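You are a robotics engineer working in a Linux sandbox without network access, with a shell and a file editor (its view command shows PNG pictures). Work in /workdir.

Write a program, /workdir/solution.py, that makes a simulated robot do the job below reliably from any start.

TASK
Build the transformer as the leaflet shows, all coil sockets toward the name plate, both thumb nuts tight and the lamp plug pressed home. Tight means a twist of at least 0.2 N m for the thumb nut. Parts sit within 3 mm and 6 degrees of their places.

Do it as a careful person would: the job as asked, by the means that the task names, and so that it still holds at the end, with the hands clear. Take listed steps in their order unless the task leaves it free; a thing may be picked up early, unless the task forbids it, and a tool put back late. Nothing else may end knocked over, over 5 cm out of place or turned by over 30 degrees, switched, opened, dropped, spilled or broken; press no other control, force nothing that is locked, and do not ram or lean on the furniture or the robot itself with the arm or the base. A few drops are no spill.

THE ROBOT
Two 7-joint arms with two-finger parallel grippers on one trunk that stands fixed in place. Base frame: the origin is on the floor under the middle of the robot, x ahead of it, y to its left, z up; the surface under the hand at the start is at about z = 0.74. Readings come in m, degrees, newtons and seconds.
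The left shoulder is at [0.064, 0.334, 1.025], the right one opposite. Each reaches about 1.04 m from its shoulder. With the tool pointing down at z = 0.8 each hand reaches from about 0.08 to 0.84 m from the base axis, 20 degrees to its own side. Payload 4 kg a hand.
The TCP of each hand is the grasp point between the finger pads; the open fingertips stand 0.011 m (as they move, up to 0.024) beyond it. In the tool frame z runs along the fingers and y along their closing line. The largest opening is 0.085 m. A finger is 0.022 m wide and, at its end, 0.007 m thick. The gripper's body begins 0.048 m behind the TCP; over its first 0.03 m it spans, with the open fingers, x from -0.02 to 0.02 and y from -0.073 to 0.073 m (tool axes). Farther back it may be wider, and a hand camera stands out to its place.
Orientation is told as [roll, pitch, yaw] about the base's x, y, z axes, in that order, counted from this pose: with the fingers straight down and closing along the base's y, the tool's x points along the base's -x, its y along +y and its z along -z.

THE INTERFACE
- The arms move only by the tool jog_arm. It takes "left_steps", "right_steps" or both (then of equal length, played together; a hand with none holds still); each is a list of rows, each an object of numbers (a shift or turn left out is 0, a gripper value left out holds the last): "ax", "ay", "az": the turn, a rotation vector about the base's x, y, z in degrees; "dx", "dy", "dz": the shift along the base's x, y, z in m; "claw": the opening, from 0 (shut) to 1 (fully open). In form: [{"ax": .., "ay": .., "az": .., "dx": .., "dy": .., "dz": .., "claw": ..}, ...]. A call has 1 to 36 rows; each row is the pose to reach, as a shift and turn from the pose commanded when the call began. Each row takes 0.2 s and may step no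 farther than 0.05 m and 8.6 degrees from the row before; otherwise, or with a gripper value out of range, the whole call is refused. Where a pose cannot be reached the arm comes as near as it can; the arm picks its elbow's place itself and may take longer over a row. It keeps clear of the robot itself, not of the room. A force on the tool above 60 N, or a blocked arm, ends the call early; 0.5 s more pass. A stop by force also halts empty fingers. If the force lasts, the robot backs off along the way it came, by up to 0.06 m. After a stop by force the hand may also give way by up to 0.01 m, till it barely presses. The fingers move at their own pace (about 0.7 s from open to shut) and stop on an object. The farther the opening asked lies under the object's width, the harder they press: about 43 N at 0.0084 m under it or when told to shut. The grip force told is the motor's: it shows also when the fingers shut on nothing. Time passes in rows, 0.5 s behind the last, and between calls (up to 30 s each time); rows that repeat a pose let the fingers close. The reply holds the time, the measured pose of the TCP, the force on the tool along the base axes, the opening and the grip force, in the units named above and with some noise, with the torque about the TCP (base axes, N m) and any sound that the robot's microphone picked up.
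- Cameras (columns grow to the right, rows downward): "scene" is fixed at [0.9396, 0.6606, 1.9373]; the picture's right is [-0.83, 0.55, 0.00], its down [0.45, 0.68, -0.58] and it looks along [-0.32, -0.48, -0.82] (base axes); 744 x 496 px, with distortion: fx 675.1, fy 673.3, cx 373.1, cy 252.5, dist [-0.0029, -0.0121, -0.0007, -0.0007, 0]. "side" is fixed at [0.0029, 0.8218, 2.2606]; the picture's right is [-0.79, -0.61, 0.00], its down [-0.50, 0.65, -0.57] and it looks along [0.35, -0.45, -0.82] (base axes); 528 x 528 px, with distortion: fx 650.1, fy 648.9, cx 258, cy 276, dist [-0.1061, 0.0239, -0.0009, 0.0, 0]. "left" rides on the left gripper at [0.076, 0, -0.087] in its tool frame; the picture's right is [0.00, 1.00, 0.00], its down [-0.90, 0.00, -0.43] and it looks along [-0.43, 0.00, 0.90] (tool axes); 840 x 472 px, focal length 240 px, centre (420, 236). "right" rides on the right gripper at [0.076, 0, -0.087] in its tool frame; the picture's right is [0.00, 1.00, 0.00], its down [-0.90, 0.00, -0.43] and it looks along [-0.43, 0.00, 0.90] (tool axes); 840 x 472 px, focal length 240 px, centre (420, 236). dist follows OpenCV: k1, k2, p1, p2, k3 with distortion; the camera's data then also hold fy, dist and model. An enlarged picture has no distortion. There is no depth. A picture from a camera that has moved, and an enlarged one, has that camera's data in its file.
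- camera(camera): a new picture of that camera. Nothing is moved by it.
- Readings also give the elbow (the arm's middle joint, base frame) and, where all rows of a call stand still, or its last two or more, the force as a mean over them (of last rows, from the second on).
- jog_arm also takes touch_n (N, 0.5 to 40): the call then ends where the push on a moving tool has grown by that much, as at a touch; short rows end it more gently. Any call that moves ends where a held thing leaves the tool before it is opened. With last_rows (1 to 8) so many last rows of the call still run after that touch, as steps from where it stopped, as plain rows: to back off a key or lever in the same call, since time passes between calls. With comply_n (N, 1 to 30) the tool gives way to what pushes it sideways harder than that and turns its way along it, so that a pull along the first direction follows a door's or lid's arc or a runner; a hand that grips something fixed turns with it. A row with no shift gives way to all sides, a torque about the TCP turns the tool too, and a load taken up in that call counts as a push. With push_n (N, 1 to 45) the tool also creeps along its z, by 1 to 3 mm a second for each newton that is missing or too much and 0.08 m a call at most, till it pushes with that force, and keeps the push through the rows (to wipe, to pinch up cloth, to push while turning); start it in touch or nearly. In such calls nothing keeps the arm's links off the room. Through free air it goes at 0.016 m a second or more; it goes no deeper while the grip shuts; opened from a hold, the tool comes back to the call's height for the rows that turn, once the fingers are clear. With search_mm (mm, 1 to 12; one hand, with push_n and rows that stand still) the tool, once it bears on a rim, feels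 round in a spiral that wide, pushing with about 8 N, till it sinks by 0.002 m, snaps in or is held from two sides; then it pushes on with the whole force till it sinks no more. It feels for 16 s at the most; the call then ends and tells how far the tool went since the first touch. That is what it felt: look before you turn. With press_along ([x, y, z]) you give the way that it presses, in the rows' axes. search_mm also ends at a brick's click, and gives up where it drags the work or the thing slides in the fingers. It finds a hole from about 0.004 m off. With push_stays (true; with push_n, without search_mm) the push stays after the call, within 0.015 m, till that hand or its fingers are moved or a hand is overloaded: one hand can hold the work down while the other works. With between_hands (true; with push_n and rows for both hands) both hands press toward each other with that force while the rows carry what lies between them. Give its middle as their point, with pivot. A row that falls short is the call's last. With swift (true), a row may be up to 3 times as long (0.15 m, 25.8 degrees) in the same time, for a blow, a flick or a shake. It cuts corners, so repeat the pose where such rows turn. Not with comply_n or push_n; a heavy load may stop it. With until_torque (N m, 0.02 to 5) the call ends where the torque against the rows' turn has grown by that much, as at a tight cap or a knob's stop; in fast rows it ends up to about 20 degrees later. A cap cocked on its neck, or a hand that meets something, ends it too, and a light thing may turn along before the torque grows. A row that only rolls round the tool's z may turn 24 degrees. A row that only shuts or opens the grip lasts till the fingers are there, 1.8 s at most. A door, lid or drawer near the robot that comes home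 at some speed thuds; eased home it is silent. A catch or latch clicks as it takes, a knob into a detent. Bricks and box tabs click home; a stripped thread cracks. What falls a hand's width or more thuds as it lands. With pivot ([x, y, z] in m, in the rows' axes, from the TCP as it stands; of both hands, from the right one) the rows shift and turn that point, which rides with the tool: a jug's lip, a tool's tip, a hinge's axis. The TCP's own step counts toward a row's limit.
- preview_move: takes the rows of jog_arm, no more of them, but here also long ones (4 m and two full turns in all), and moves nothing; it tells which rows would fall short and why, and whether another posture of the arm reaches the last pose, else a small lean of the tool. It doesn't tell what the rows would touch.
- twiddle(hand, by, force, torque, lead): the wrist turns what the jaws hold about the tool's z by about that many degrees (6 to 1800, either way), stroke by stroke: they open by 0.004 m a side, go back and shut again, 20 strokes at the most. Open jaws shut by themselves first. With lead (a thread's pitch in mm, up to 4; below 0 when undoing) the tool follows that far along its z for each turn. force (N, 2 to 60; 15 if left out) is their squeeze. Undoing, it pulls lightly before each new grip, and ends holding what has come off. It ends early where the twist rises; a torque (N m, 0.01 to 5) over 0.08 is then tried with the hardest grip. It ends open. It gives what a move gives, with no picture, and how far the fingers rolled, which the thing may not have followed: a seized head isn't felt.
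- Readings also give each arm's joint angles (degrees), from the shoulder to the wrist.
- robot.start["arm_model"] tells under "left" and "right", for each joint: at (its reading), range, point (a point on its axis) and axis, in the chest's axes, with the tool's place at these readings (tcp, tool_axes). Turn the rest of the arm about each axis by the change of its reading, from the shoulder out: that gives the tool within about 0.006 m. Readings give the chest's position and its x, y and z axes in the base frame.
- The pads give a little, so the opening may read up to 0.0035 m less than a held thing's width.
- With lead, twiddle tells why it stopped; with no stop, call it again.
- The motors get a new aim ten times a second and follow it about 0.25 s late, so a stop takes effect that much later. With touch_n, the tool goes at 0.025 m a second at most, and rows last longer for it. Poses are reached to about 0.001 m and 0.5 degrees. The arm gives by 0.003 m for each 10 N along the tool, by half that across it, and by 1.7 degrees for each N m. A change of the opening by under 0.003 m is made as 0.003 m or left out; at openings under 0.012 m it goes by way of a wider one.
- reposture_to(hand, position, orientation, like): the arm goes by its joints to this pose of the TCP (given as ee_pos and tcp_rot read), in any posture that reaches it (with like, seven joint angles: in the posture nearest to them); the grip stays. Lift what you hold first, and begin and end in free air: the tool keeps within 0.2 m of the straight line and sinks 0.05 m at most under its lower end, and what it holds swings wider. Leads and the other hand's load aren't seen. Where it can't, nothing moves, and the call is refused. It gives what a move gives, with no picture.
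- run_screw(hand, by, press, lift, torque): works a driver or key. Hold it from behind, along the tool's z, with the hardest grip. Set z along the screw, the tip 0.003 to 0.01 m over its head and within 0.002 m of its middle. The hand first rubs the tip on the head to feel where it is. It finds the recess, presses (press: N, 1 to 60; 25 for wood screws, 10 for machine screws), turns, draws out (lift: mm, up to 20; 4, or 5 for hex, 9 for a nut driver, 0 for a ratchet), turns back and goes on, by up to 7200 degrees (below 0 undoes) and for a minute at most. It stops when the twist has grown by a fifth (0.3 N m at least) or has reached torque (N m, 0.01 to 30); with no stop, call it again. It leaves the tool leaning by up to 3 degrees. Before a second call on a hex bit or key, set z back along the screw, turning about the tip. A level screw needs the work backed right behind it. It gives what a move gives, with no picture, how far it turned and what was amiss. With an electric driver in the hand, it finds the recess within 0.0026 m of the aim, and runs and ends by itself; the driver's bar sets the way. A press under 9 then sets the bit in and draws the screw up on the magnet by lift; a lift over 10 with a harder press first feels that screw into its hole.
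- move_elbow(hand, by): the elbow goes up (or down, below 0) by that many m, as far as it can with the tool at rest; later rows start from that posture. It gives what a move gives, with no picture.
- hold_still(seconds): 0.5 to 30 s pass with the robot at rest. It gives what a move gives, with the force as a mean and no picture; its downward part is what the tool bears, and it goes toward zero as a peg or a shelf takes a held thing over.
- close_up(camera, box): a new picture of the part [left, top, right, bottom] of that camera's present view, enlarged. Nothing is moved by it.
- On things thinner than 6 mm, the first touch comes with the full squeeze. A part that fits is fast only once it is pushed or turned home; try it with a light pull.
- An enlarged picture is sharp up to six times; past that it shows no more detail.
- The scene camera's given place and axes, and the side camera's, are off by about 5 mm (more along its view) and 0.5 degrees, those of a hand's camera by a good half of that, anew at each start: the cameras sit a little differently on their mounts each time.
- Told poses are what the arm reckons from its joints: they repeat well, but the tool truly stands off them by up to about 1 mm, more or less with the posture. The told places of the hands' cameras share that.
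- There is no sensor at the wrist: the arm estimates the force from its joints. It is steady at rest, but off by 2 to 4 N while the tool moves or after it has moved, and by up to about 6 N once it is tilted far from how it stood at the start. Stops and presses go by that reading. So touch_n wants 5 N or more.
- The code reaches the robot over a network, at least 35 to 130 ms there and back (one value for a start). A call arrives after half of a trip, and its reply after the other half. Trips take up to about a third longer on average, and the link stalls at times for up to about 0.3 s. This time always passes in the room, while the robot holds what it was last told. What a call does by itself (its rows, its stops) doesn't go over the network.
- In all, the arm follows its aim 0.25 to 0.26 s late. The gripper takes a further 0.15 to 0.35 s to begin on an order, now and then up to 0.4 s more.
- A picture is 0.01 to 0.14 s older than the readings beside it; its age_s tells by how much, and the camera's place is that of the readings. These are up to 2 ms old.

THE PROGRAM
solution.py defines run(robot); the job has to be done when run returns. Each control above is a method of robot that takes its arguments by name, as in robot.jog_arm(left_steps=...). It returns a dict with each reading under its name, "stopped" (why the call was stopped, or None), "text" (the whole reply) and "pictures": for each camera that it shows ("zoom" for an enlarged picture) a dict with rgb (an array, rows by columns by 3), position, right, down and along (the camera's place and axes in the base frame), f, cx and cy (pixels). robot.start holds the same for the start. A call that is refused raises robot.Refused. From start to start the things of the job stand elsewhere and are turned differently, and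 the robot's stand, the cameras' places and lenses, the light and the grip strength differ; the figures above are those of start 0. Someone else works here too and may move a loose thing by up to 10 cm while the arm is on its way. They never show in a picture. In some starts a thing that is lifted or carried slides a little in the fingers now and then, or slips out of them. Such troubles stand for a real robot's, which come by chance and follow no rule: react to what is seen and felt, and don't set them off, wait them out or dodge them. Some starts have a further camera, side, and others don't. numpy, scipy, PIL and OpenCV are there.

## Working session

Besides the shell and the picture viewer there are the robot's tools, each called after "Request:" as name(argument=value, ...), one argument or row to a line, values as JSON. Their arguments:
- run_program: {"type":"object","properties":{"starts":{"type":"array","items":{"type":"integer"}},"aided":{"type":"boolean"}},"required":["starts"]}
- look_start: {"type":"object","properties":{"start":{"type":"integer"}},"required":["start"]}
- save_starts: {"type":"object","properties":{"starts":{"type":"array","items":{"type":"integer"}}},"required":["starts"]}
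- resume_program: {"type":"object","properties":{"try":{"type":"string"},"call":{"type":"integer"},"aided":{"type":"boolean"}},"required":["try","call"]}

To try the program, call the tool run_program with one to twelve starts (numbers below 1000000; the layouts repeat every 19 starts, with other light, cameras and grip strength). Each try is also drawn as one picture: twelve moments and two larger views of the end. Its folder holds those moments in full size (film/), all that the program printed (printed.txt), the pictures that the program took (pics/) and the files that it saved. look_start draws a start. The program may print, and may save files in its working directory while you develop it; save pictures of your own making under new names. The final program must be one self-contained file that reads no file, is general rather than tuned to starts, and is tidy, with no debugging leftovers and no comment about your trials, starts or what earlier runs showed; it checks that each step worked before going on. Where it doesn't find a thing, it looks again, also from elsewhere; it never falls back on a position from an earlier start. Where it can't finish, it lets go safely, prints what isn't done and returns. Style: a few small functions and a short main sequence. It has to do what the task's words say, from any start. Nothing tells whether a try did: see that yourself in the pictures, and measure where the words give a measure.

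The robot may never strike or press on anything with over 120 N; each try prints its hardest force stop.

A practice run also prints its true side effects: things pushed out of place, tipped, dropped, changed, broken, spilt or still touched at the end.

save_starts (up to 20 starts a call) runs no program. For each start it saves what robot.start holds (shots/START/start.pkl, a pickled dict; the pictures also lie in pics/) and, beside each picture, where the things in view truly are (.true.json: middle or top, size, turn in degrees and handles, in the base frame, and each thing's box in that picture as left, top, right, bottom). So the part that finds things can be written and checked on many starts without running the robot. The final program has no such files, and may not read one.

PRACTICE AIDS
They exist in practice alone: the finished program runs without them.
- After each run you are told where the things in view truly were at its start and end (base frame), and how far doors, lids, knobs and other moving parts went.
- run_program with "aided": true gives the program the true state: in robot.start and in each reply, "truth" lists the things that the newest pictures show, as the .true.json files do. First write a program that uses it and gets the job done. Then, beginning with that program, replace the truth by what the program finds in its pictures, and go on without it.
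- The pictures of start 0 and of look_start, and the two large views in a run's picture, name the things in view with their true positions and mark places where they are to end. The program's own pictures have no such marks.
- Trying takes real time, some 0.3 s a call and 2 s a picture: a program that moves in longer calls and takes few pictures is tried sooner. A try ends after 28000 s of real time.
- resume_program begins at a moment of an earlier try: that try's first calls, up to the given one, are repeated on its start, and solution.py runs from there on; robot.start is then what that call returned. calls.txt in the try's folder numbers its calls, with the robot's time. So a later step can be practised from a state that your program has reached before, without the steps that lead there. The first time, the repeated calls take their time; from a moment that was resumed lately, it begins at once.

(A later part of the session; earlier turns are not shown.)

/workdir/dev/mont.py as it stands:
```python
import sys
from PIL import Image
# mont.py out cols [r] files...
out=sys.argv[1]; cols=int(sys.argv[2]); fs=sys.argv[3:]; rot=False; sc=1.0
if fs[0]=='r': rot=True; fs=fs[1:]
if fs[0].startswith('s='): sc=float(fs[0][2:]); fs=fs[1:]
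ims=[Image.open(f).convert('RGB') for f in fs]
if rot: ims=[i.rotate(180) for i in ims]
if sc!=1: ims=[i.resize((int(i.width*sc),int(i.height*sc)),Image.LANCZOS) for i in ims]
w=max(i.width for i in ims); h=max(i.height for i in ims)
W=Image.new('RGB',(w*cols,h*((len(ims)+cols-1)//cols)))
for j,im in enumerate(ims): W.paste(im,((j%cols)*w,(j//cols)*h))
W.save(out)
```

```bash
cd /workdir; cat > dev/geo.py <<'E'
import itertools

import cv2
import numpy as np
from scipy.spatial.transform import Rotation

MM = 0.001
X, Y, Z = np.eye(3)


def frame(at=(0, 0, 0), turn=(0, 0, 0)):
    """A rigid motion from a shift (m) and a rotation vector (degrees)."""
    T = np.eye(4)
    T[:3, :3] = cv2.Rodrigues(np.radians(np.asarray(turn, float)))[0]
    T[:3, 3] = at
    return T


def inv(T):
    return np.linalg.inv(T)


def carry(T, points):
    return np.asarray(points) @ T[:3, :3].T + T[:3, 3]


def turn_of(T):
    return Rotation.from_matrix(T[:3, :3]).as_rotvec(degrees=True)


def unit(v):
    return v / np.maximum(np.linalg.norm(v, axis=-1, keepdims=True), 1e-12)


def box(x0, x1, y0, y1, z0, z1):
    """An upright prism, given in mm: its outline counter-clockwise, its foot and its top."""
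    (x0, x1), (y0, y1) = sorted((x0, x1)), sorted((y0, y1))
    return np.array([(x0, y0), (x1, y0), (x1, y1), (x0, y1)]) * MM, z0 * MM, z1 * MM


def rod(x, y, radius, z0, z1):
    a = np.linspace(0, 2 * np.pi, 20, endpoint=False)
    return np.c_[x + radius * np.cos(a), y + radius * np.sin(a)] * MM, z0 * MM, z1 * MM


class Shape:
    """Upright prisms, with outlines drawn on them (marks) and bulk whose edges are too vague to fit."""

    def __init__(self, solids, marks=(), bulk=(), pitch=1.5 * MM):
        self.solids = list(solids) + list(bulk)
        faces = [self.faces(*solid) for solid in self.solids]
        self.planes = np.vstack(faces)
        self.firsts = np.cumsum([0] + [len(f) for f in faces[:-1]])
        edges = [self.open_edges(self.edges(*solid, pitch)) for solid in solids]
        edges += [self.edges(*mark, pitch) for mark in marks]
        self.points, self.tangents, self.side_a, self.side_b = np.hstack(edges) if edges else np.zeros((4, 0, 3))

    @staticmethod
    def faces(outline, z0, z1):
        out = unit(np.roll(outline, -1, 0) - outline) @ [[0, -1], [1, 0]]
        sides = np.c_[out, np.zeros(len(out)), -(out * outline).sum(1)]
        return np.vstack([sides, [0, 0, -1, z0], [0, 0, 1, -z1]])

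    def edges(self, outline, z0, z1, pitch):
        """Points along the edges of a prism, each with its direction and the normals of its two faces."""
        normals, rows = self.faces(outline, z0, z1)[:-2, :3], []
        for i, corner in enumerate(outline):
            after = outline[(i + 1) % len(outline)]
            lines = [((*corner, z1), (*after, z1), Z)]
            if z1 > z0:
                lines += [((*corner, z0), (*after, z0), -Z), ((*corner, z0), (*corner, z1), normals[i - 1])]
            for a, b, other in lines:
                way = np.subtract(b, a)
                count = max(1, round(np.linalg.norm(way) / pitch))
                rows += [(a + way * (k + 0.5) / count, unit(way), normals[i], other) for k in range(count)]
        return np.array(rows).transpose(1, 0, 2)

    def open_edges(self, edges):
        """Drops the edge points that lie flush with or inside another prism."""
        points, _, a, b = edges
        filled = sum(self.distance(points + 0.2 * MM * side) < 0 for side in (a - b, b - a, a + b))
        return edges[:, (filled % 2 == 0) | ((a * b).sum(1) > 0.5) & (filled < 3)]

    def distance(self, points):
        heights = points @ self.planes[:, :3].T + self.planes[:, 3]
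        return np.maximum.reduceat(heights, self.firsts, axis=1).min(1)

    def hides(self, points, eye):
        """Which points have this shape between them and the eye."""
        heights = points @ self.planes[:, :3].T + self.planes[:, 3] + 0.05 * MM
        slopes = (eye - points) @ self.planes[:, :3].T + 1e-12
        meets = -heights / slopes
        enter = np.maximum.reduceat(np.where(slopes < 0, meets, 0), self.firsts, axis=1)
        leave = np.minimum.reduceat(np.where(slopes > 0, meets, 1), self.firsts, axis=1)
        return (np.maximum(enter, 0) < leave).any(1)

    def seen_from(self, eye):
        """The edge points in view; of a round wall only its outline counts."""
        rays = eye - self.points
        round_wall = (self.side_a * self.side_b).sum(1) > 0.5
        outline = (rays * self.side_a).sum(1) * (rays * self.side_b).sum(1) < 0
        seen = ~round_wall | outline
        seen[seen] = ~self.hides(self.points[seen], eye)
        return seen
E
cat > dev/fitdev.py <<'E'
import sys,pickle,json; sys.path.insert(0,'/workdir/dev')
from geo import *
from scipy.optimize import least_squares
np.set_printoptions(precision=2,suppress=True,linewidth=200)
class View:
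    def __init__(s,p):
        s.rgb=p['rgb']; s.f=p['f']; s.c=np.array([p['cx'],p['cy']])
        T=np.eye(4); T[:3,:3]=Rotation.from_matrix(np.c_[p['right'],p['down'],p['along']]).as_matrix(); T[:3,3]=p['position']; s.told=T
        s.feat=cv2.GaussianBlur(np.log(s.rgb.astype(np.float32)+25),(0,0),0.8)
    def px(s,P): return s.f*P[...,:2]/P[...,2:]+s.c-0.5
def load(f): return View(pickle.load(open(f,'rb'))['pic'])
def profile(v,u,n,R):
    k=np.arange(-R-1,R+2); t=n@[[0,1],[-1,0]]; pr=0
    for a in (-2,0,2):
        g=(u[:,None]+n[:,None]*k[None,:,None]+a*t[:,None]).astype(np.float32)
        pr=pr+cv2.remap(v.feat,g[...,0],g[...,1],cv2.INTER_LINEAR,borderMode=cv2.BORDER_REPLICATE)/3
    return np.linalg.norm(pr[:,2:]-pr[:,:-2],axis=2)
def match(v,sh,T,R,sig):
    idx=np.nonzero(sh.seen_from(inv(T)[:3,3]))[0]
    P=carry(T,sh.points[idx]); u=v.px(P); t=unit(v.px(P+1e-4*sh.tangents[idx]@T[:3,:3].T)-u); n=t@[[0,-1],[1,0]]
    ok=(u>3).all(1)&(u<[v.rgb.shape[1]-3,v.rgb.shape[0]-3]).all(1)&(P[:,2]>0.02); idx,u,n=idx[ok],u[ok],n[ok]
    r=profile(v,u,n,R); k=np.arange(-R,R+1)
    pk=np.zeros_like(r,bool); pk[:,1:-1]=(r[:,1:-1]>=r[:,:-2])&(r[:,1:-1]>r[:,2:])
    sc=pk*r/(r+0.15)*np.exp(-.5*(k/sig)**2); j=np.clip(sc.argmax(1),1,2*R-1); i=np.arange(len(j))
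    a,b,c=r[i,j-1],r[i,j],r[i,j+1]; d=k[j]+np.clip(0.5*(a-c)/(a-2*b+c-1e-9),-.5,.5)
    ok=(b>0.06)&pk[i,j]
    return idx[ok],(u+n*d[:,None])[ok],n[ok],(b/(b+.15))[ok]
def draw(v,sh,T,img=None,k=1):
    img=cv2.resize(v.rgb[:,:,::-1],None,fx=k,fy=k,interpolation=cv2.INTER_CUBIC) if img is None else img
    for u in v.px(carry(T,sh.points[sh.seen_from(inv(T)[:3,3])])):
        u=(u+.5)*k-.5
        if np.abs(u).max()<5000: cv2.circle(img,(int(round(u[0]*8)),int(round(u[1]*8))),6,(255,0,255),-1,cv2.LINE_AA,3)
    return img
E
cat > dev/fitbase.py <<'E'
from fitdev import *
D='/workdir/runs/004_start0/'
V=[load(D+k+'.pkl') for k in ['R0','R1','R2','R3','R4','R5','R6','R7','R8','R9','Rs','Rs1','Rs2']]
g0=dict(x0=-58,x1=46,y=95,h=12,lx0=-57,lx1=-44,ly=57.5,cxi=11,cxo=22,cyi=18,cyo=53,ey=44,ex=10,ch=33,sy=78.3,sr=6,sh=103,tr=3,th=123,ty=107,tsr=4,tsh=8)
def mk(g,pitch=2*MM):
    s=[box(g['x0'],g['x1'],-g['y'],g['y'],0,g['h'])]; m=[box(g['lx0'],g['lx1'],-g['ly'],g['ly'],g['h']+.2,g['h']+.2)]
    for k in (-1,1):
        s+=[box(g['cxi'],g['cxo'],k*g['cyi'],k*g['cyo'],g['h'],g['ch']),box(-g['cxi'],-g['cxo'],k*g['cyi'],k*g['cyo'],g['h'],g['ch']),box(-g['ex'],g['ex'],k*g['ey'],k*g['cyo'],g['h'],g['ch'])]
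        s+=[rod(0,k*g['sy'],g['sr'],g['h'],g['sh']),rod(0,k*g['sy'],g['tr'],g['sh'],g['th'])]
        m+=[rod(0,k*g['ty'],g['tsr'],g['tsh'],g['tsh'])]
    return Shape(s,m,pitch=pitch)
def solve(V,mk,g0,poses,iters=((10,5),(6,3),(4,2),(3,1.5)),fix=(),place=None,x0=None,sx=None):
    # geometry params linearised by nearest-index rebuild at constant sample counts
    keys=[k for k in g0 if k not in fix]; g=dict(g0); x=x0.copy()
    for R,sig in iters:
        sh=mk(g); dP=[]
        for k in keys:
            s2=mk({**g,k:g[k]+1e-4}); 
            if len(s2.points)!=len(sh.points): s2=mk({**g,k:g[k]-1e-4}); dP.append((sh.points-s2.points)/1e-4)
            else: dP.append((s2.points-sh.points)/1e-4)
        dP=np.array(dP).reshape(len(keys),len(sh.points),3)
        M=[match(v,sh,place(i,x),R,sig) for i,v in enumerate(V)]
        def res(z):
            P=sh.points+np.tensordot(z[len(x):],dP,1); r=[]
            for i,(v,(idx,u,n,w)) in enumerate(zip(V,M)):
                r.append(((v.px(carry(place(i,z[:len(x)]),P[idx]))-u)*n).sum(1)*w)
            return np.concatenate(r+[z[:len(x)]/sx*0.5,z[len(x):]*0.05])
        s=least_squares(res,np.r_[x,np.zeros(len(keys))],loss='cauchy',f_scale=sig/2.5,max_nfev=15)
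        x=s.x[:len(x)]
        for k,d in zip(keys,s.x[len(x):]): g[k]=round(float(g[k]+d),2)
        print(len(s.fun),np.median(abs(s.fun)))
    return g,x
if __name__=='__main__':
    B=frame((.635,-.009,.74),(0,0,.4)); m0=frame(np.array([-2.1,0,5])*MM,(.22,.38,-.8))
    def place(i,x):
        e=x[10+6*i:16+6*i]
        return inv(V[i].told@m0@frame(x[:3]*MM,x[3:6]))@B@frame(x[6:9]*MM,(0,0,x[9]))@frame(e[:3]*MM,e[3:])
    sx=np.r_[5,5,5,1,1,1,9,9,1,3,np.tile([.5,.5,.5,.1,.1,.1],len(V))]
    g,x=solve(V,mk,g0,None,iters=((14,8),(10,5),(6,3),(4,2),(3,1.5)),place=place,x0=np.zeros(len(sx)),sx=sx)
    print(g); print(x[:10]); print(x[10:].reshape(-1,6))
    sh=mk(g)
    cv2.imwrite('/tmp/a.png',np.vstack([np.hstack([draw(V[i],sh,place(i,x)) for i in r]) for r in ((1,3),(8,10),(11,12))]))
E
cd dev; time python3 fitbase.py
```

```text
Traceback (most recent call last):
  File "/workdir/dev/fitbase.py", line 39, in <module>
    g,x=solve(V,mk,g0,None,iters=((14,8),(10,5),(6,3),(4,2),(3,1.5)),place=place,x0=np.zeros(len(sx)),sx=sx)
        ~~~~~^^^^^^^^^^^^^^^^^^^^^^^^^^^^^^^^^^^^^^^^^^^^^^^^^^^^^^^^^^^^^^^^^^^^^^^^^^^^^^^^^^^^^^^^^^^^^^^
  File "/workdir/dev/fitbase.py", line 19, in solve
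    if len(s2.points)!=len(sh.points): s2=mk({**g,k:g[k]-1e-4}); dP.append((sh.points-s2.points)/1e-4)
                                                                            ~~~~~~~~~^~~~~~~~~~
ValueError: operands could not be broadcast together with shapes (3902,3) (3926,3) 

real	0m0.959s
user	0m0.885s
sys	0m0.178s
```

View /tmp/a.png

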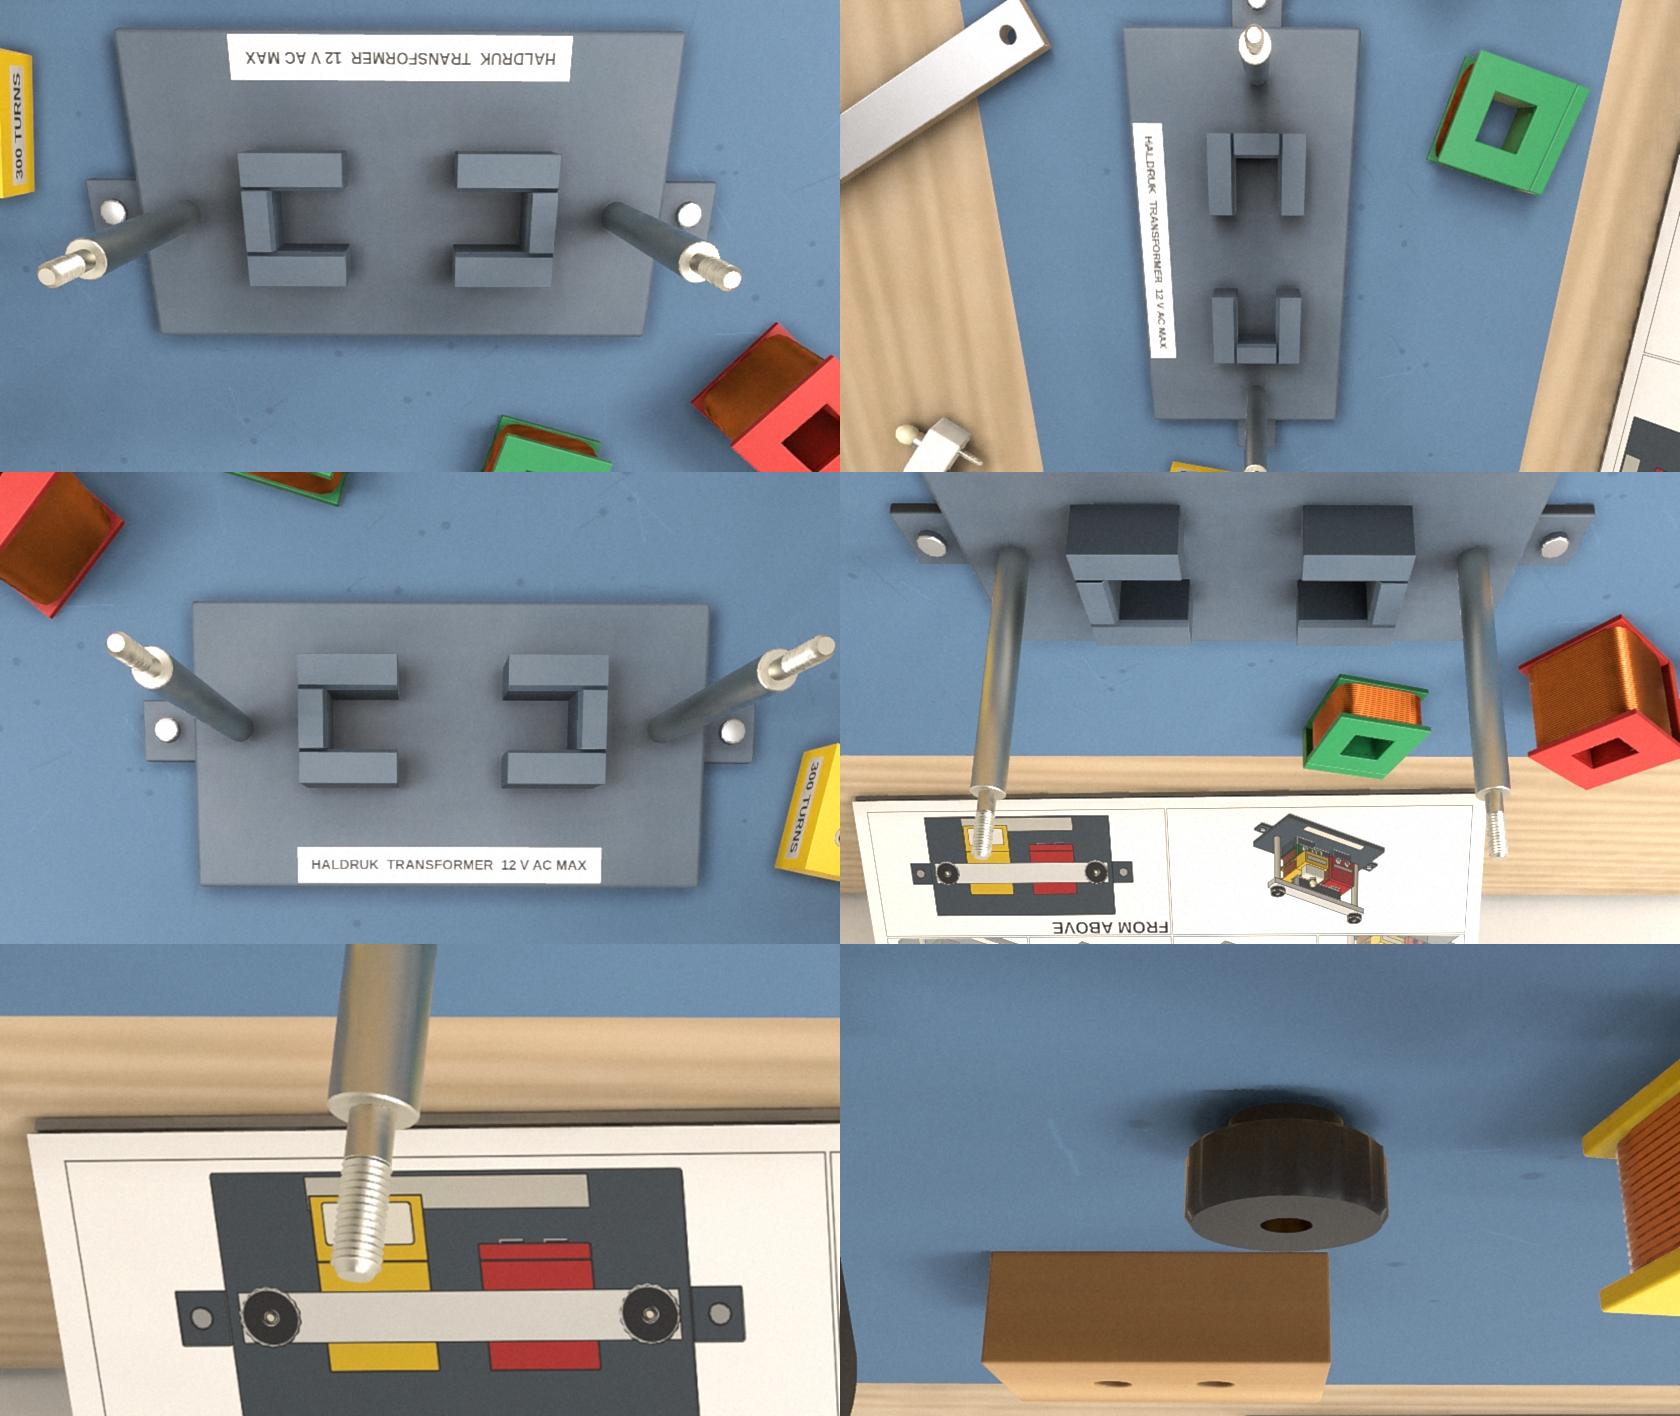

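```bash
cd /workdir/dev; python3 - <<'E'
s=open('fitbase.py').read()
a=s.index("            s2=mk({**g,k:g[k]+1e-4}); "); b=s.index("        dP=np.array(dP)")
s=s[:a]+"""            s2=mk({**g,k:g[k]+1e-4}); key=lambda q:np.c_[q.points,q.side_a*1e-4,q.side_b*1e-4]
            d,j=cKDTree(key(s2)).query(key(sh)); dP.append((s2.points[j]-sh.points)/1e-4*(d<1e-6)[:,None])
"""+s[b:]
s=s.replace("from fitdev import *","from fitdev import *\nfrom scipy.spatial import cKDTree").replace("keys=[k for k in g0 if k not in fix]; g=dict(g0)","keys=[k for k in g0 if k not in fix]; g={k:v+(0.013 if k in keys else 0) for k,v in g0.items()}").replace("round(float(g[k]+d),2)","round(float(g[k]+d),2)+0.0013").replace("print(g);","print({k:round(v,1) for k,v in g.items()});")
open('fitbase.py','w').write(s)
E
time python3 fitbase.py
```

```text
13430 0.34993337816479453
13622 0.238533777501599
13477 0.18745524679890258
13507 0.1695650113520225
13343 0.1588394492448627
{'x0': -59.9, 'x1': 46.5, 'y': 98.3, 'h': 15.0, 'lx0': -59.8, 'lx1': -45.5, 'ly': 59.8, 'cxi': 11.9, 'cxo': 22.7, 'cyi': 20.1, 'cyo': 55.5, 'ey': 44.9, 'ex': 10.4, 'ch': 34.8, 'sy': 81.6, 'sr': 5.4, 'sh': 106.3, 'tr': 2.8, 'th': 126.9, 'ty': 111.4, 'tsr': 4.5, 'tsh': 10.6}
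[-0.42  1.82 -6.7  -0.16 -0.12  0.41  0.22 -0.99 -2.15 -0.22]
[[-0.12 -0.29 -0.44 -0.04 -0.07 -0.09]
 [ 0.18  0.29  0.38 -0.07 -0.02  0.01]
 [-0.12 -0.48 -0.56 -0.04 -0.06 -0.07]
 [ 0.01 -0.05 -0.03  0.04 -0.1   0.01]
 [-0.04 -0.25  0.14  0.02 -0.06 -0.02]
 [ 0.01 -0.17 -0.17  0.04  0.01  0.01]
 [ 0.17  0.07 -0.01 -0.03 -0.13  0.01]
 [-0.22  0.72 -0.19 -0.04  0.05  0.08]
 [ 0.27 -0.3   0.08 -0.13 -0.06  0.01]
 [ 0.31 -0.33 -0.07 -0.08 -0.01 -0.01]
 [-0.52  0.59  0.08 -0.08 -0.04  0.  ]
 [ 0.16  0.3   0.17 -0.67 -1.41  0.01]
 [-1.59  0.55  0.2   0.07 -0.03  0.01]]
real	0m16.943s
user	0m26.314s
sys	0m0.264s
```

```bash
cd /workdir
cat > dev/arm.py <<'E'
SIDE = {"left": 1, "right": -1}
UPPER_ARM, FOREARM, WRIST = 0.421, 0.314, 0.3095
DOWN = frame(turn=180 * Y)
CAMERA = np.array([[0, -0.902, -0.4317, 0.076], [1, 0, 0, 0], [0, -0.4317, 0.902, -0.087], [0, 0, 0, 1]])
OPEN = 0.085


def wrap(angle):
    return (angle + 180) % 360 - 180


def heading(v):
    return np.degrees(np.arctan2(v[1], v[0]))


def tool(at, yaw=0.0, pitch=0.0):
    """A pose of the hand: fingers down, pitched about their closing line, then turned about the upright."""
    return frame(at, yaw * Z) @ frame(turn=pitch * Y) @ DOWN


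def shifted(T, by):
    return frame(by) @ T


class Arm:
    def __init__(self, robot, name):
        self.robot, self.name, self.state = robot, name, robot.start
        self.shoulder = np.add(robot.start["chest position"], robot.start["arm_model"][name]["point"][1])
        self.mount = np.eye(4)

    def read(self, key):
        return np.array(self.state[f"{self.name}_{key}"], float)

    @property
    def pose(self):
        T = frame(self.read("ee_pos"))
        T[:3, :3] = Rotation.from_euler("xyz", self.read("tcp_rot"), degrees=True).as_matrix()
        return T @ DOWN

    def posture(self, T):
        """The joint angles for a pose with the elbow up, or None where the arm falls short."""
        line = carry(T, -WRIST * Z) - self.shoulder
        span, side = np.linalg.norm(line), SIDE[self.name]
        if not 0.27 < span < UPPER_ARM + FOREARM - 0.006:
            return None
        elbow = np.arccos((span**2 - UPPER_ARM**2 - FOREARM**2) / (2 * UPPER_ARM * FOREARM))
        lift = np.arccos(line[2] / span) - np.arcsin(FOREARM * np.sin(elbow) / span)
        lift, elbow = np.degrees([lift, elbow])
        W = inv(frame(turn=heading(line) * Z) @ frame(turn=(lift + elbow) * Y)) @ T
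        roll, bend, spin = heading(W[:2, 2]), np.degrees(np.arccos(W[2, 2])), -heading(W[2, :2])
        return np.array([-side * heading(line), lift, 0, elbow, side * roll, bend, side * spin])

    def reaches(self, T):
        q = self.posture(T)
        return q is not None and abs(q[4]) < 130 and q[5] < 112 and abs(q[6]) < 168

    def path(self, goal, step=0.04):
        """Poses on the straight way to the goal, turning the way round that the wrist can take."""
        start, ends = self.pose, []
        for T in (start, goal):
            yaw = heading(T[:, 1]) - 90
            outward = heading(carry(T, -WRIST * Z) - self.shoulder)
            lean = turn_of(inv(tool(T[:3, 3], yaw)) @ T)
            ends.append(np.r_[T[:3, 3], outward + wrap(yaw + 180 - outward) - 180, lean])
        change = ends[1] - ends[0]
        if abs(wrap(change[3])) < 25:
            change[3] = wrap(change[3])
        count = int(max(np.linalg.norm(change[:3]) / step, np.linalg.norm(change[3:]) / 7.5)) + 1
        between = ends[0] + np.outer(np.arange(1, count + 1) / count, change)
        return [tool(p[:3], p[3]) @ frame(turn=p[4:]) for p in between]

    def call(self, control, **arguments):
        self.state = getattr(self.robot, control)(**arguments)
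        return self.state["stopped"]

    def jog(self, poses, gap=None, **options):
        """Plays poses as rows; tells why the robot stopped, if it did."""
        for first in range(0, len(poses), 22):
            start, rows = self.pose, []
            for T in poses[first:first + 22]:
                move = np.r_[T[:3, 3] - start[:3, 3], turn_of(T @ inv(start))]
                rows.append(dict(zip(("dx", "dy", "dz", "ax", "ay", "az"), move.tolist())))
                if gap is not None:
                    rows[-1]["claw"] = float(np.clip(gap / OPEN, 0, 1))
            if self.call("jog_arm", **{self.name + "_steps": rows}, **options):
                return self.state["stopped"]

    def go(self, goal, step=0.04, gap=None, **options):
        return self.jog(self.path(goal, step) + [goal] * 2, gap, **options)

    def repose(self, goal):
        angles = Rotation.from_matrix((goal @ inv(DOWN))[:3, :3]).as_euler("xyz", degrees=True)
        return self.call("reposture_to", hand=self.name, position=goal[:3, 3].tolist(), orientation=angles.tolist(), like=self.posture(goal).tolist())
E
cat > dev/collect.py <<'E'
import pickle
np.set_printoptions(precision=1,suppress=True,linewidth=200)
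def snap(a,name,P=None,half=None,cam=None):
    if P is None: r=a.robot.camera(camera=a.name)
    else:
        d=carry(inv(a.pose@CAMERA),P); u=240.4*d[:2]/d[2]+[420,236]; k=half*240/d[2]
        r=a.robot.close_up(camera=a.name,box=[int(x) for x in [max(0,u[0]-k*1.78),max(0,u[1]-k),min(840,u[0]+k*1.78),min(472,u[1]+k)]])
    p=list(r['pictures'].values())[0]
    pickle.dump(dict(pic=p,r={k:v for k,v in a.state.items() if k!='pictures'}),open(name+'.pkl','wb'))
def aimed(P,yaw,pitch,dist,v=-0.3,u=0):
    T=tool((0,0,0),yaw,pitch); return shifted(T,np.array(P)-carry(T@CAMERA,dist*unit(np.array([u,v,1]))))
def tell(a,T,what=''):
    e=inv(T)@a.pose; print(what,a.name,'t',a.state['t'],'err',e[:3,3]*1000,turn_of(e),a.read('joint angles'),a.posture(T),a.state['stopped'])
E
cat dev/geo.py dev/arm.py dev/collect.py > solution.py; cat >> solution.py <<'E'
def run(robot):
    L,R=Arm(robot,'left'),Arm(robot,'right')
    B=np.array([.635,-.008,.78])
    for a,o in ((R,L),(L,R)):
        s=SIDE[a.name]
        T=tool((.35,-s*.45,1.05),180); o.repose(T); tell(o,T,'park')
        a.call('hold_still',seconds=.5)
        i=0
        for at,yaw,pitch in [((.62,0,.95),0,0),((.54,0,.95),0,0),((.54,.1*s,.95),0,0),((.54,-.1*s,.95),0,0),((.56,0,1.05),0,0),((.6,0,.9),0,-20),
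                             ((.62,0,.95),180,0),((.55,0,.95),180,0),((.6,0,.95),90,0),((.6,0,.95),-90,0),((.6,.08*s,.92),90*s,-20)]:
            T=tool(at,yaw,pitch)
            if not a.reaches(T): print('no',at,yaw,pitch,a.posture(T)); i+=1; continue
            if i==0: a.repose(T); tell(a,T,'rep')
            a.go(T); tell(a,T)
            a.call('hold_still',seconds=.5); tell(a,T,'held')
            snap(a,f'{a.name[0]}{i}',B,.09 if yaw%180==0 else .12); i+=1
            if i in (2,7): snap(a,f'{a.name[0]}f{i}',carry(a.pose,[0,0,-.005]),.036)
    T=tool((.45,.1,1.03),90,-55); L.repose(T); tell(L,T)
    T=tool((.45,.1,1.03),-90,-55); L.repose(T); tell(L,T)
    for k,(yaw,g) in enumerate([(90,.085),(90,.048),(90,.02),(180,.02)]):
        T=tool((.45,-.1,.97),yaw); R.go(T,gap=g); R.call('hold_still',seconds=1); tell(R,T); L.call('hold_still',seconds=.5)
        snap(L,f'g{k}',(.45,-.1,1.04),.11)
E
```

```text
(no output)
```

Request:
run_program(
  starts=[0],
)

```text
start 0: the program ran to its end; ended at 141 s after 99 calls; force stops 0; side effects: none; picture: runs/005_start0/film.png
truly, at the start (base frame, m): horseshoe core middle [0.739, 0.243, 0.776], turned -174.0 degrees; red coil middle [0.715, 0.154, 0.764], turned 140.0 degrees; green coil middle [0.755, 0.05, 0.752], turned 74.0 degrees; yellow coil middle [0.597, -0.187, 0.752], turned 168.0 degrees; iron yoke middle [0.522, 0.334, 0.75], turned 81.0 degrees; clamp bar middle [0.448, 0.048, 0.745], turned -152.0 degrees; thumb nut middle [0.613, 0.269, 0.747], turned -151.0 degrees; thumb nut middle [0.608, -0.269, 0.747], turned 101.0 degrees; lamp plug middle [0.437, -0.134, 0.749], turned -129.0 degrees; blue resistor middle [0.537, 0.607, 0.765], turned -90.0 degrees; white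 link plug middle [0.599, 0.607, 0.765], turned -90.0 degrees
truly, at the end (base frame, m): horseshoe core middle [0.739, 0.243, 0.776], turned -174.0 degrees; red coil middle [0.715, 0.154, 0.764], turned 140.0 degrees; green coil middle [0.755, 0.05, 0.752], turned 74.0 degrees; yellow coil middle [0.597, -0.187, 0.752], turned 168.0 degrees; iron yoke middle [0.522, 0.334, 0.75], turned 81.0 degrees; clamp bar middle [0.448, 0.048, 0.745], turned -152.0 degrees; thumb nut middle [0.613, 0.269, 0.747], turned -151.0 degrees; thumb nut middle [0.608, -0.269, 0.747], turned 101.0 degrees; lamp plug middle [0.437, -0.134, 0.749], turned -129.0 degrees; lamp holder middle [0.69, -0.29, 0.75], turned -90.0 degrees
131.8] None
held left t 83.3 err [-0.2 -1.  -0.2] [-0.2  0.  -0.4] [ 33.5  40.7  -6.7  78.8  23.2  47.  127.6] [ 37.8  40.2   0.   79.5  17.1  45.5 131.8] None
 left t 89.8 err [-0.1 -0.4  0.2] [-0.2  0.1  0.3] [ 36.8  53.1  20.2  41.4 -16.2  87.2 -23.2] [ 31.   52.7   0.   41.   -0.   86.3 -31. ] None
held left t 90.9 err [-0.1 -0.4  0.2] [-0.1  0.1  0.4] [ 36.8  53.1  20.2  41.4 -16.2  87.2 -23.2] [ 31.   52.7   0.   41.   -0.   86.3 -31. ] None
 left t 92.4 err [-0.1 -0.5  0.5] [-0.   0.  -0.2] [ 43.3  43.3  20.4  61.7 -14.1  77.3 -25.2] [ 34.5  42.5   0.   61.4  -0.   76.1 -34.5] None
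held left t 93.5 err [-0.1 -0.5  0.7] [-0.  -0.1 -0.2] [ 43.3  43.3  20.4  61.6 -14.2  77.4 -25.1] [ 34.5  42.5   0.   61.4  -0.   76.1 -34.5] None
 left t 97.1 err [ 0.6 -0.4 -0.8] [ 0.2 -0.  -0.1] [32.1 49.5  1.9 47.3 -1.4 83.  59.2] [31.9 49.4  0.  47.7  0.  82.8 58.1] None
held left t 98.2 err [ 0.6 -0.4 -0.9] [ 0.2  0.1 -0.1] [32.1 49.5  1.9 47.3 -1.4 83.  59.2] [31.9 49.4  0.  47.7  0.  82.8 58.1] None
 left t 104.5 err [0.3 0.1 0.4] [-0.2 -0.   0.5] [  44.4   51.7   36.4   48.7  -27.8   86.  -107.4] [  31.9   49.4    0.    47.7   -0.    82.8 -121.9] None
held left t 105.6 err [0.3 0.1 0.2] [-0.2 -0.1  0.5] [  44.4   51.7   36.4   48.7  -27.8   86.  -107.3] [  31.9   49.4    0.    47.7   -0.    82.8 -121.9] None
 left t 112.2 err [-0.2  0.2 -0.2] [0.1 0.1 0.1] [37.2 53.4 10.8 48.7  8.6 88.5 59.1] [33.9 53.4  0.  48.5 16.5 89.6 54.4] None
held left t 113.3 err [-0.1  0.2  0. ] [0.1 0.1 0.1] [37.2 53.5 10.8 48.7  8.6 88.5 59.1] [33.9 53.4  0.  48.5 16.5 89.6 54.4] None
 left t 115.5 err [-0.3 -0.2  0.2] [-0.1  0.   0. ] [ 51.4  49.5   1.   57.1  34.7 116.3  42.8] [ 51.6  49.6   0.   57.1  34.7 116.8  41.8] None
 left t 121.1 err [ 0.3  0.4 -0.1] [ 0.1 -0.1 -0.1] [ -3.6  21.8   0.2 109.8 -60.5  70.3 -52.6] [ -3.   21.2   0.  110.6 -60.9  69.4 -52.6] None
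 right t 126.2 err [ 0.2  0.2 -0.4] [ 0.  -0.1  0. ] [  40.1   23.4   14.2   91.8   -6.3   65.5 -114.4] [  31.1   23.7    0.    90.9   -0.    65.4 -121.1] None
 right t 130.0 err [ 0.8 -0.9  0.8] [ 0.  -0.1  0. ] [  40.    23.5   14.2   91.8   -6.3   65.4 -114.3] [  31.1   23.7    0.    90.9   -0.    65.4 -121.1] None
 right t 133.8 err [-0.7  0.4 -0.5] [ 0.  -0.1  0. ] [  40.3   23.4   14.2   91.7   -6.3   65.6 -114.6] [  31.1   23.7    0.    90.9   -0.    65.4 -121.1] None
 right t 140.1 err [ 0.7  0.1 -0.1] [-0.1  0.1  0.1] [ 26.5  23.7  -5.6  91.1   2.6  65.3 -32.8] [ 31.1  23.7   0.   90.9  -0.   65.4 -31.1] None
```

```bash
cd /workdir/runs/005_start0; grep -v held printed.txt | head -26 | cut -c1-170; python3 -c "
import pickle,cv2,glob
for f in glob.glob('*.pkl'): cv2.imwrite(f[:-3]+'png',pickle.load(open(f,'rb'))['pic']['rgb'][:,:,::-1])
"; python3 ../../dev/mont.py /tmp/a.png 2 g0.png g2.png g3.png rf2.png
```

```text
park left t 10.3 err [0.7 0.3 0. ] [-0.1  0.  -0.1] [-10.4   1.3  12.7 104.6  -0.4  74.1  23.2] [-22.2   0.9   0.  105.    0.   74.1  22.2] None
rep right t 13.6 err [0.1 0.2 1.3] [0. 0. 0.] [ 29.8  53.1  -1.9  40.4   1.5  86.5 149. ] [ 30.9  53.5   0.   39.3   0.   87.2 149.1] None
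 right t 14.8 err [ 0.  -0.3 -1.4] [-0.1 -0.1 -0. ] [ 29.8  53.   -1.9  40.3   1.5  86.7 149. ] [ 30.9  53.5   0.   39.3   0.   87.2 149.1] None
 right t 17.5 err [0.2 0.3 0. ] [-0.1 -0.1 -0. ] [ 32.7  41.5  -3.4  63.4   2.3  75.  144.1] [ 35.   41.9   0.   62.7   0.   75.5 145. ] None
 right t 20.2 err [-0.2 -0.2 -0.8] [ 0.2  0.2 -0.1] [ 23.9  34.8  -2.8  75.9   1.8  69.6 153.2] [ 26.1  34.8   0.   75.9   0.   69.3 153.9] None
 right t 23.5 err [ 0.1 -0.1  1. ] [-0.1  0.   0. ] [ 40.8  51.9  -2.6  43.    2.   85.1 137.3] [ 42.2  52.5   0.   41.3   0.   86.1 137.8] None
 right t 26.4 err [ 0.  -0.4 -0.2] [-0.1 -0.1  0.1] [ 31.9  42.8  -3.8  42.6   2.5  94.6 145.5] [ 33.9  43.3   0.   41.5   0.   95.2 146.1] None
 right t 29.4 err [-0.   0.5 -0.6] [ 0.1 -0.1  0.1] [ 35.5  40.4  -3.1  79.1  19.9  46.1 130.2] [ 37.7  40.6   0.   78.6  16.9  46.  132. ] None
 right t 37.0 err [ 0.9  0.4 -0.7] [ 0.   0.2 -0.4] [ 37.7  53.5  23.4  41.1 -18.5  87.8 -22.2] [ 30.9  53.5   0.   39.3  -0.   87.2 -30.9] None
 right t 39.6 err [-0.8 -0.2  0.1] [-0.   0.2  0.1] [ 45.7  43.6  25.3  62.1 -17.5  77.6 -23. ] [ 34.4  43.1   0.   60.3  -0.   76.6 -34.4] None
 right t 44.1 err [-0.4 -0.4  0.5] [-0.1 -0.1 -0. ] [  46.1   53.1   42.9   48.1  -33.2   88.  -105.7] [  31.9   50.1    0.    46.3   -0.    83.6 -121.9] None
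 right t 51.5 err [-0.2  0.3  0.8] [ 0.2 -0.4  0.4] [34.4 50.1  8.3 46.6 -6.2 84.  61.3] [31.9 50.1  0.  46.3  0.  83.6 58.1] None
 right t 54.2 err [ 0.4 -0.4 -0.4] [ 0.2  0.1 -0.2] [38.5 53.9 14.5 48.1  5.6 88.9 60.8] [33.8 54.1  0.  47.1 16.5 90.3 54.6] None
park right t 58.8 err [-0.5 -0.3  0. ] [0.1 0.3 0.1] [-19.2   1.2   3.7 104.7  -0.2  73.9  22.9] [-21.6   1.3   0.  104.7   0.   74.1  21.6] None
rep left t 66.9 err [ 0.1 -0.2 -0.4] [-0.1 -0.1 -0.2] [ 29.9  53.   -1.8  40.3   1.6  86.6 148.7] [ 31.   52.7   0.   41.    0.   86.3 149. ] None
 left t 68.0 err [ 0.2 -0.1  0.9] [-0.1 -0.1  0.3] [ 29.9  53.   -2.   40.5   1.7  86.5 149.1] [ 31.   52.7   0.   41.    0.   86.3 149. ] None
 left t 70.6 err [-0.1  0.4 -0.7] [ 0.2  0.2 -0.2] [ 32.5  41.6  -3.5  63.1   2.1  75.4 144.1] [ 35.   41.3   0.   63.7   0.   75.  145. ] None
 left t 73.3 err [ 0.2 -0.2  0. ] [-0.1 -0.1 -0.1] [ 24.1  34.6  -2.5  76.3   1.6  69.1 153.1] [ 26.1  34.3   0.   76.8   0.   68.9 153.9] None
 left t 76.4 err [ 0.2 -0.1  0.6] [-0.1 -0.1  0.3] [ 40.9  51.9  -2.6  42.9   2.2  85.2 137.5] [ 42.3  51.8   0.   42.9   0.   85.3 137.7] None
 left t 79.2 err [ 0.1  0.5 -0.5] [0.2 0.2 0.2] [ 31.7  42.9  -4.   42.3   2.4  94.9 145.8] [ 33.9  42.5   0.   43.    0.   94.5 146.1] None
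 left t 82.2 err [-0.2 -0.9 -0.2] [ 0.1  0.2 -0.6] [ 33.1  40.7  -7.   78.8  22.8  46.9 128. ] [ 37.8  40.2   0.   79.5  17.1  45.5 131.8] None
 left t 89.8 err [-0.1 -0.4  0.2] [-0.2  0.1  0.3] [ 36.8  53.1  20.2  41.4 -16.2  87.2 -23.2] [ 31.   52.7   0.   41.   -0.   86.3 -31. ] None
 left t 92.4 err [-0.1 -0.5  0.5] [-0.   0.  -0.2] [ 43.3  43.3  20.4  61.7 -14.1  77.3 -25.2] [ 34.5  42.5   0.   61.4  -0.   76.1 -34.5] None
 left t 97.1 err [ 0.6 -0.4 -0.8] [ 0.2 -0.  -0.1] [32.1 49.5  1.9 47.3 -1.4 83.  59.2] [31.9 49.4  0.  47.7  0.  82.8 58.1] None
 left t 104.5 err [0.3 0.1 0.4] [-0.2 -0.   0.5] [  44.4   51.7   36.4   48.7  -27.8   86.  -107.4] [  31.9   49.4    0.    47.7   -0.    82.8 -121.9] None
 left t 112.2 err [-0.2  0.2 -0.2] [0.1 0.1 0.1] [37.2 53.4 10.8 48.7  8.6 88.5 59.1] [33.9 53.4  0.  48.5 16.5 89.6 54.4] None
```

View /tmp/a.png

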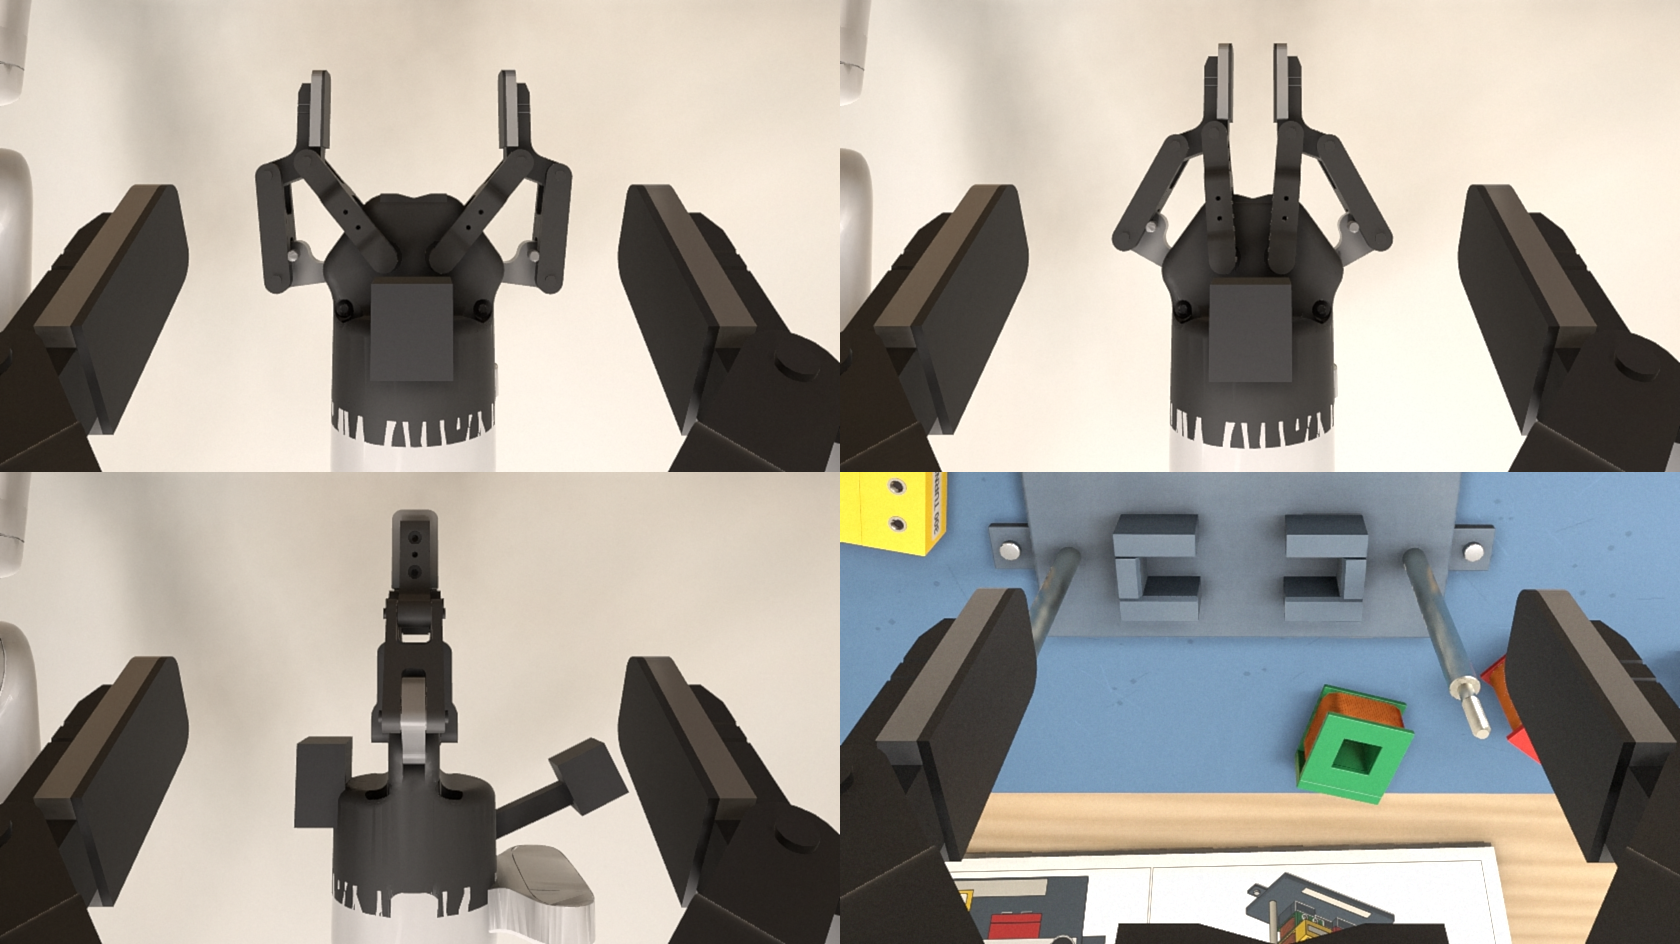

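```bash
cd /workdir/dev; cat > fitbase2.py <<'E'
from fitbase import *
from arm_ns import *
D='/workdir/runs/005_start0/'
g0={'x0': -60, 'x1': 46.5, 'y': 98.3, 'h': 15.0, 'lx0': -59.8, 'lx1': -45.5, 'ly': 59.8, 'cxi': 11.9, 'cxo': 22.7, 'cyi': 20.1, 'cyo': 55.5, 'ey': 44.9, 'ex': 10.4, 'ch': 34.8, 'sy': 81.6, 'sr': 5.4, 'sh': 106.3, 'tr': 2.8, 'th': 126.9, 'ty': 111.4, 'tsr': 4.5, 'tsh': 10.6}
out={}
for h in 'rl':
    V=[load(D+f'{h}{i}.pkl') for i in range(11)]
    B=frame((.635,-.01,.738),(0,0,.2)); m0=frame(np.array([-2.5,1.8,-1.7])*MM,(.06,.26,-.4)) if h=='r' else np.eye(4)
    def place(i,x):
        e=x[10+6*i:16+6*i]
        return inv(V[i].told@m0@frame(x[:3]*MM,x[3:6]))@B@frame(x[6:9]*MM,(0,0,x[9]))@frame(e[:3]*MM,e[3:])
    sx=np.r_[5,5,5,1,1,1,9,9,3,3,np.tile([.3,.3,.3,.05,.05,.05],len(V))]
    x0=np.zeros(len(sx))
    if h=='l':
        _,x0=solve(V,mk,g0,None,iters=((20,12),(14,8),(8,4)),place=place,x0=x0,sx=sx,fix=list(g0))
    g,x=solve(V,mk,g0,None,iters=((14,8),(8,4),(4,2),(3,1.5)),place=place,x0=x0,sx=sx)
    m=m0@frame(x[:3]*MM,x[3:6]); Bf=B@frame(x[6:9]*MM,(0,0,x[9])); out[h]=(m,Bf)
    print({k:round(v,1) for k,v in g.items()}); print('mount',m[:3,3]*1000,turn_of(m),'base',Bf[:3,3]*1000,turn_of(Bf)); print(x[10:].reshape(-1,6))
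pickle.dump(out,open('/tmp/cal.pkl','wb'))
sh=mk(g)
cv2.imwrite('/tmp/a.png',np.vstack([np.hstack([draw(V[i],sh,place(i,x)) for i in r]) for r in ((0,5),)]))
E
(echo "from geo import *"; cat arm.py) > arm_ns.py; time python3 fitbase2.py
```

```text
14226 0.32594727411775615
14370 0.2599062694667059
14079 0.1986926177566088
13710 0.17550680277972913
{'x0': -60.2, 'x1': 46.7, 'y': 98.9, 'h': 15.5, 'lx0': -60.2, 'lx1': -45.7, 'ly': 60.2, 'cxi': 11.8, 'cxo': 22.9, 'cyi': 20.2, 'cyo': 55.9, 'ey': 45.4, 'ex': 10.4, 'ch': 35.5, 'sy': 82.1, 'sr': 5.4, 'sh': 107.4, 'tr': 2.8, 'th': 128.6, 'ty': 112.0, 'tsr': 4.6, 'tsh': 11.2}
mount [-2.39  2.56 -3.  ] [ 0.11  0.2  -0.27] base [635.17 -10.22 736.86] [0.   0.   0.03]
[[-0.   -0.33 -0.15 -0.06 -0.06 -0.01]
 [ 0.02 -0.14  0.08 -0.03 -0.01 -0.02]
 [-0.04  0.    0.05 -0.1   0.    0.01]
 [-0.01  0.14  0.49  0.06 -0.01  0.02]
 [ 0.39 -0.07 -0.03 -0.03 -0.01 -0.  ]
 [ 0.03  0.34  0.17 -0.04 -0.09  0.02]
 [-0.01  0.09 -0.04 -0.04 -0.03 -0.  ]
 [-0.23 -0.12 -0.32 -0.05 -0.04  0.04]
 [-0.02 -0.19 -0.29 -0.03  0.02 -0.03]
 [ 0.    0.35  0.35  0.05 -0.06  0.01]
 [ 0.01  0.05 -0.08  0.02 -0.01 -0.04]]
13415 0.964910563784609
13929 0.4372081424883235
13937 0.2950618421960806
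14194 0.3209661488942833
14268 0.24836909845593097
13975 0.19271212326725928
13648 0.1708325441022115
{'x0': -60.2, 'x1': 46.7, 'y': 99.0, 'h': 15.4, 'lx0': -60.2, 'lx1': -45.8, 'ly': 60.2, 'cxi': 11.8, 'cxo': 22.9, 'cyi': 20.1, 'cyo': 55.9, 'ey': 45.4, 'ex': 10.4, 'ch': 35.4, 'sy': 82.1, 'sr': 5.4, 'sh': 107.4, 'tr': 2.8, 'th': 128.6, 'ty': 112.1, 'tsr': 4.6, 'tsh': 11.0}
mount [ 3.56 -0.48 -7.16] [ 0.37 -0.08 -0.15] base [633.65 -10.1  735.5 ] [0.   0.   0.03]
[[ 0.09 -0.29 -0.12 -0.01 -0.05 -0.02]
 [-0.15  0.04 -0.11  0.02  0.05 -0.01]
 [ 0.11  0.02  0.2   0.04  0.02  0.02]
 [-0.15 -0.02  0.26  0.02  0.03 -0.01]
 [ 0.16 -0.24 -0.13  0.    0.06 -0.01]
 [-0.02  0.17 -0.08 -0.02 -0.03  0.01]
 [-0.06 -0.02  0.1   0.04  0.15  0.  ]
 [-0.05  0.15 -0.04  0.03  0.2  -0.  ]
 [-0.   -0.04 -0.18  0.09  0.13 -0.05]
 [ 0.22  0.09  0.49  0.07  0.05  0.05]
 [-0.11  0.01 -0.02  0.    0.14  0.03]]
real	0m24.028s
user	0m38.958s
sys	0m0.381s
```

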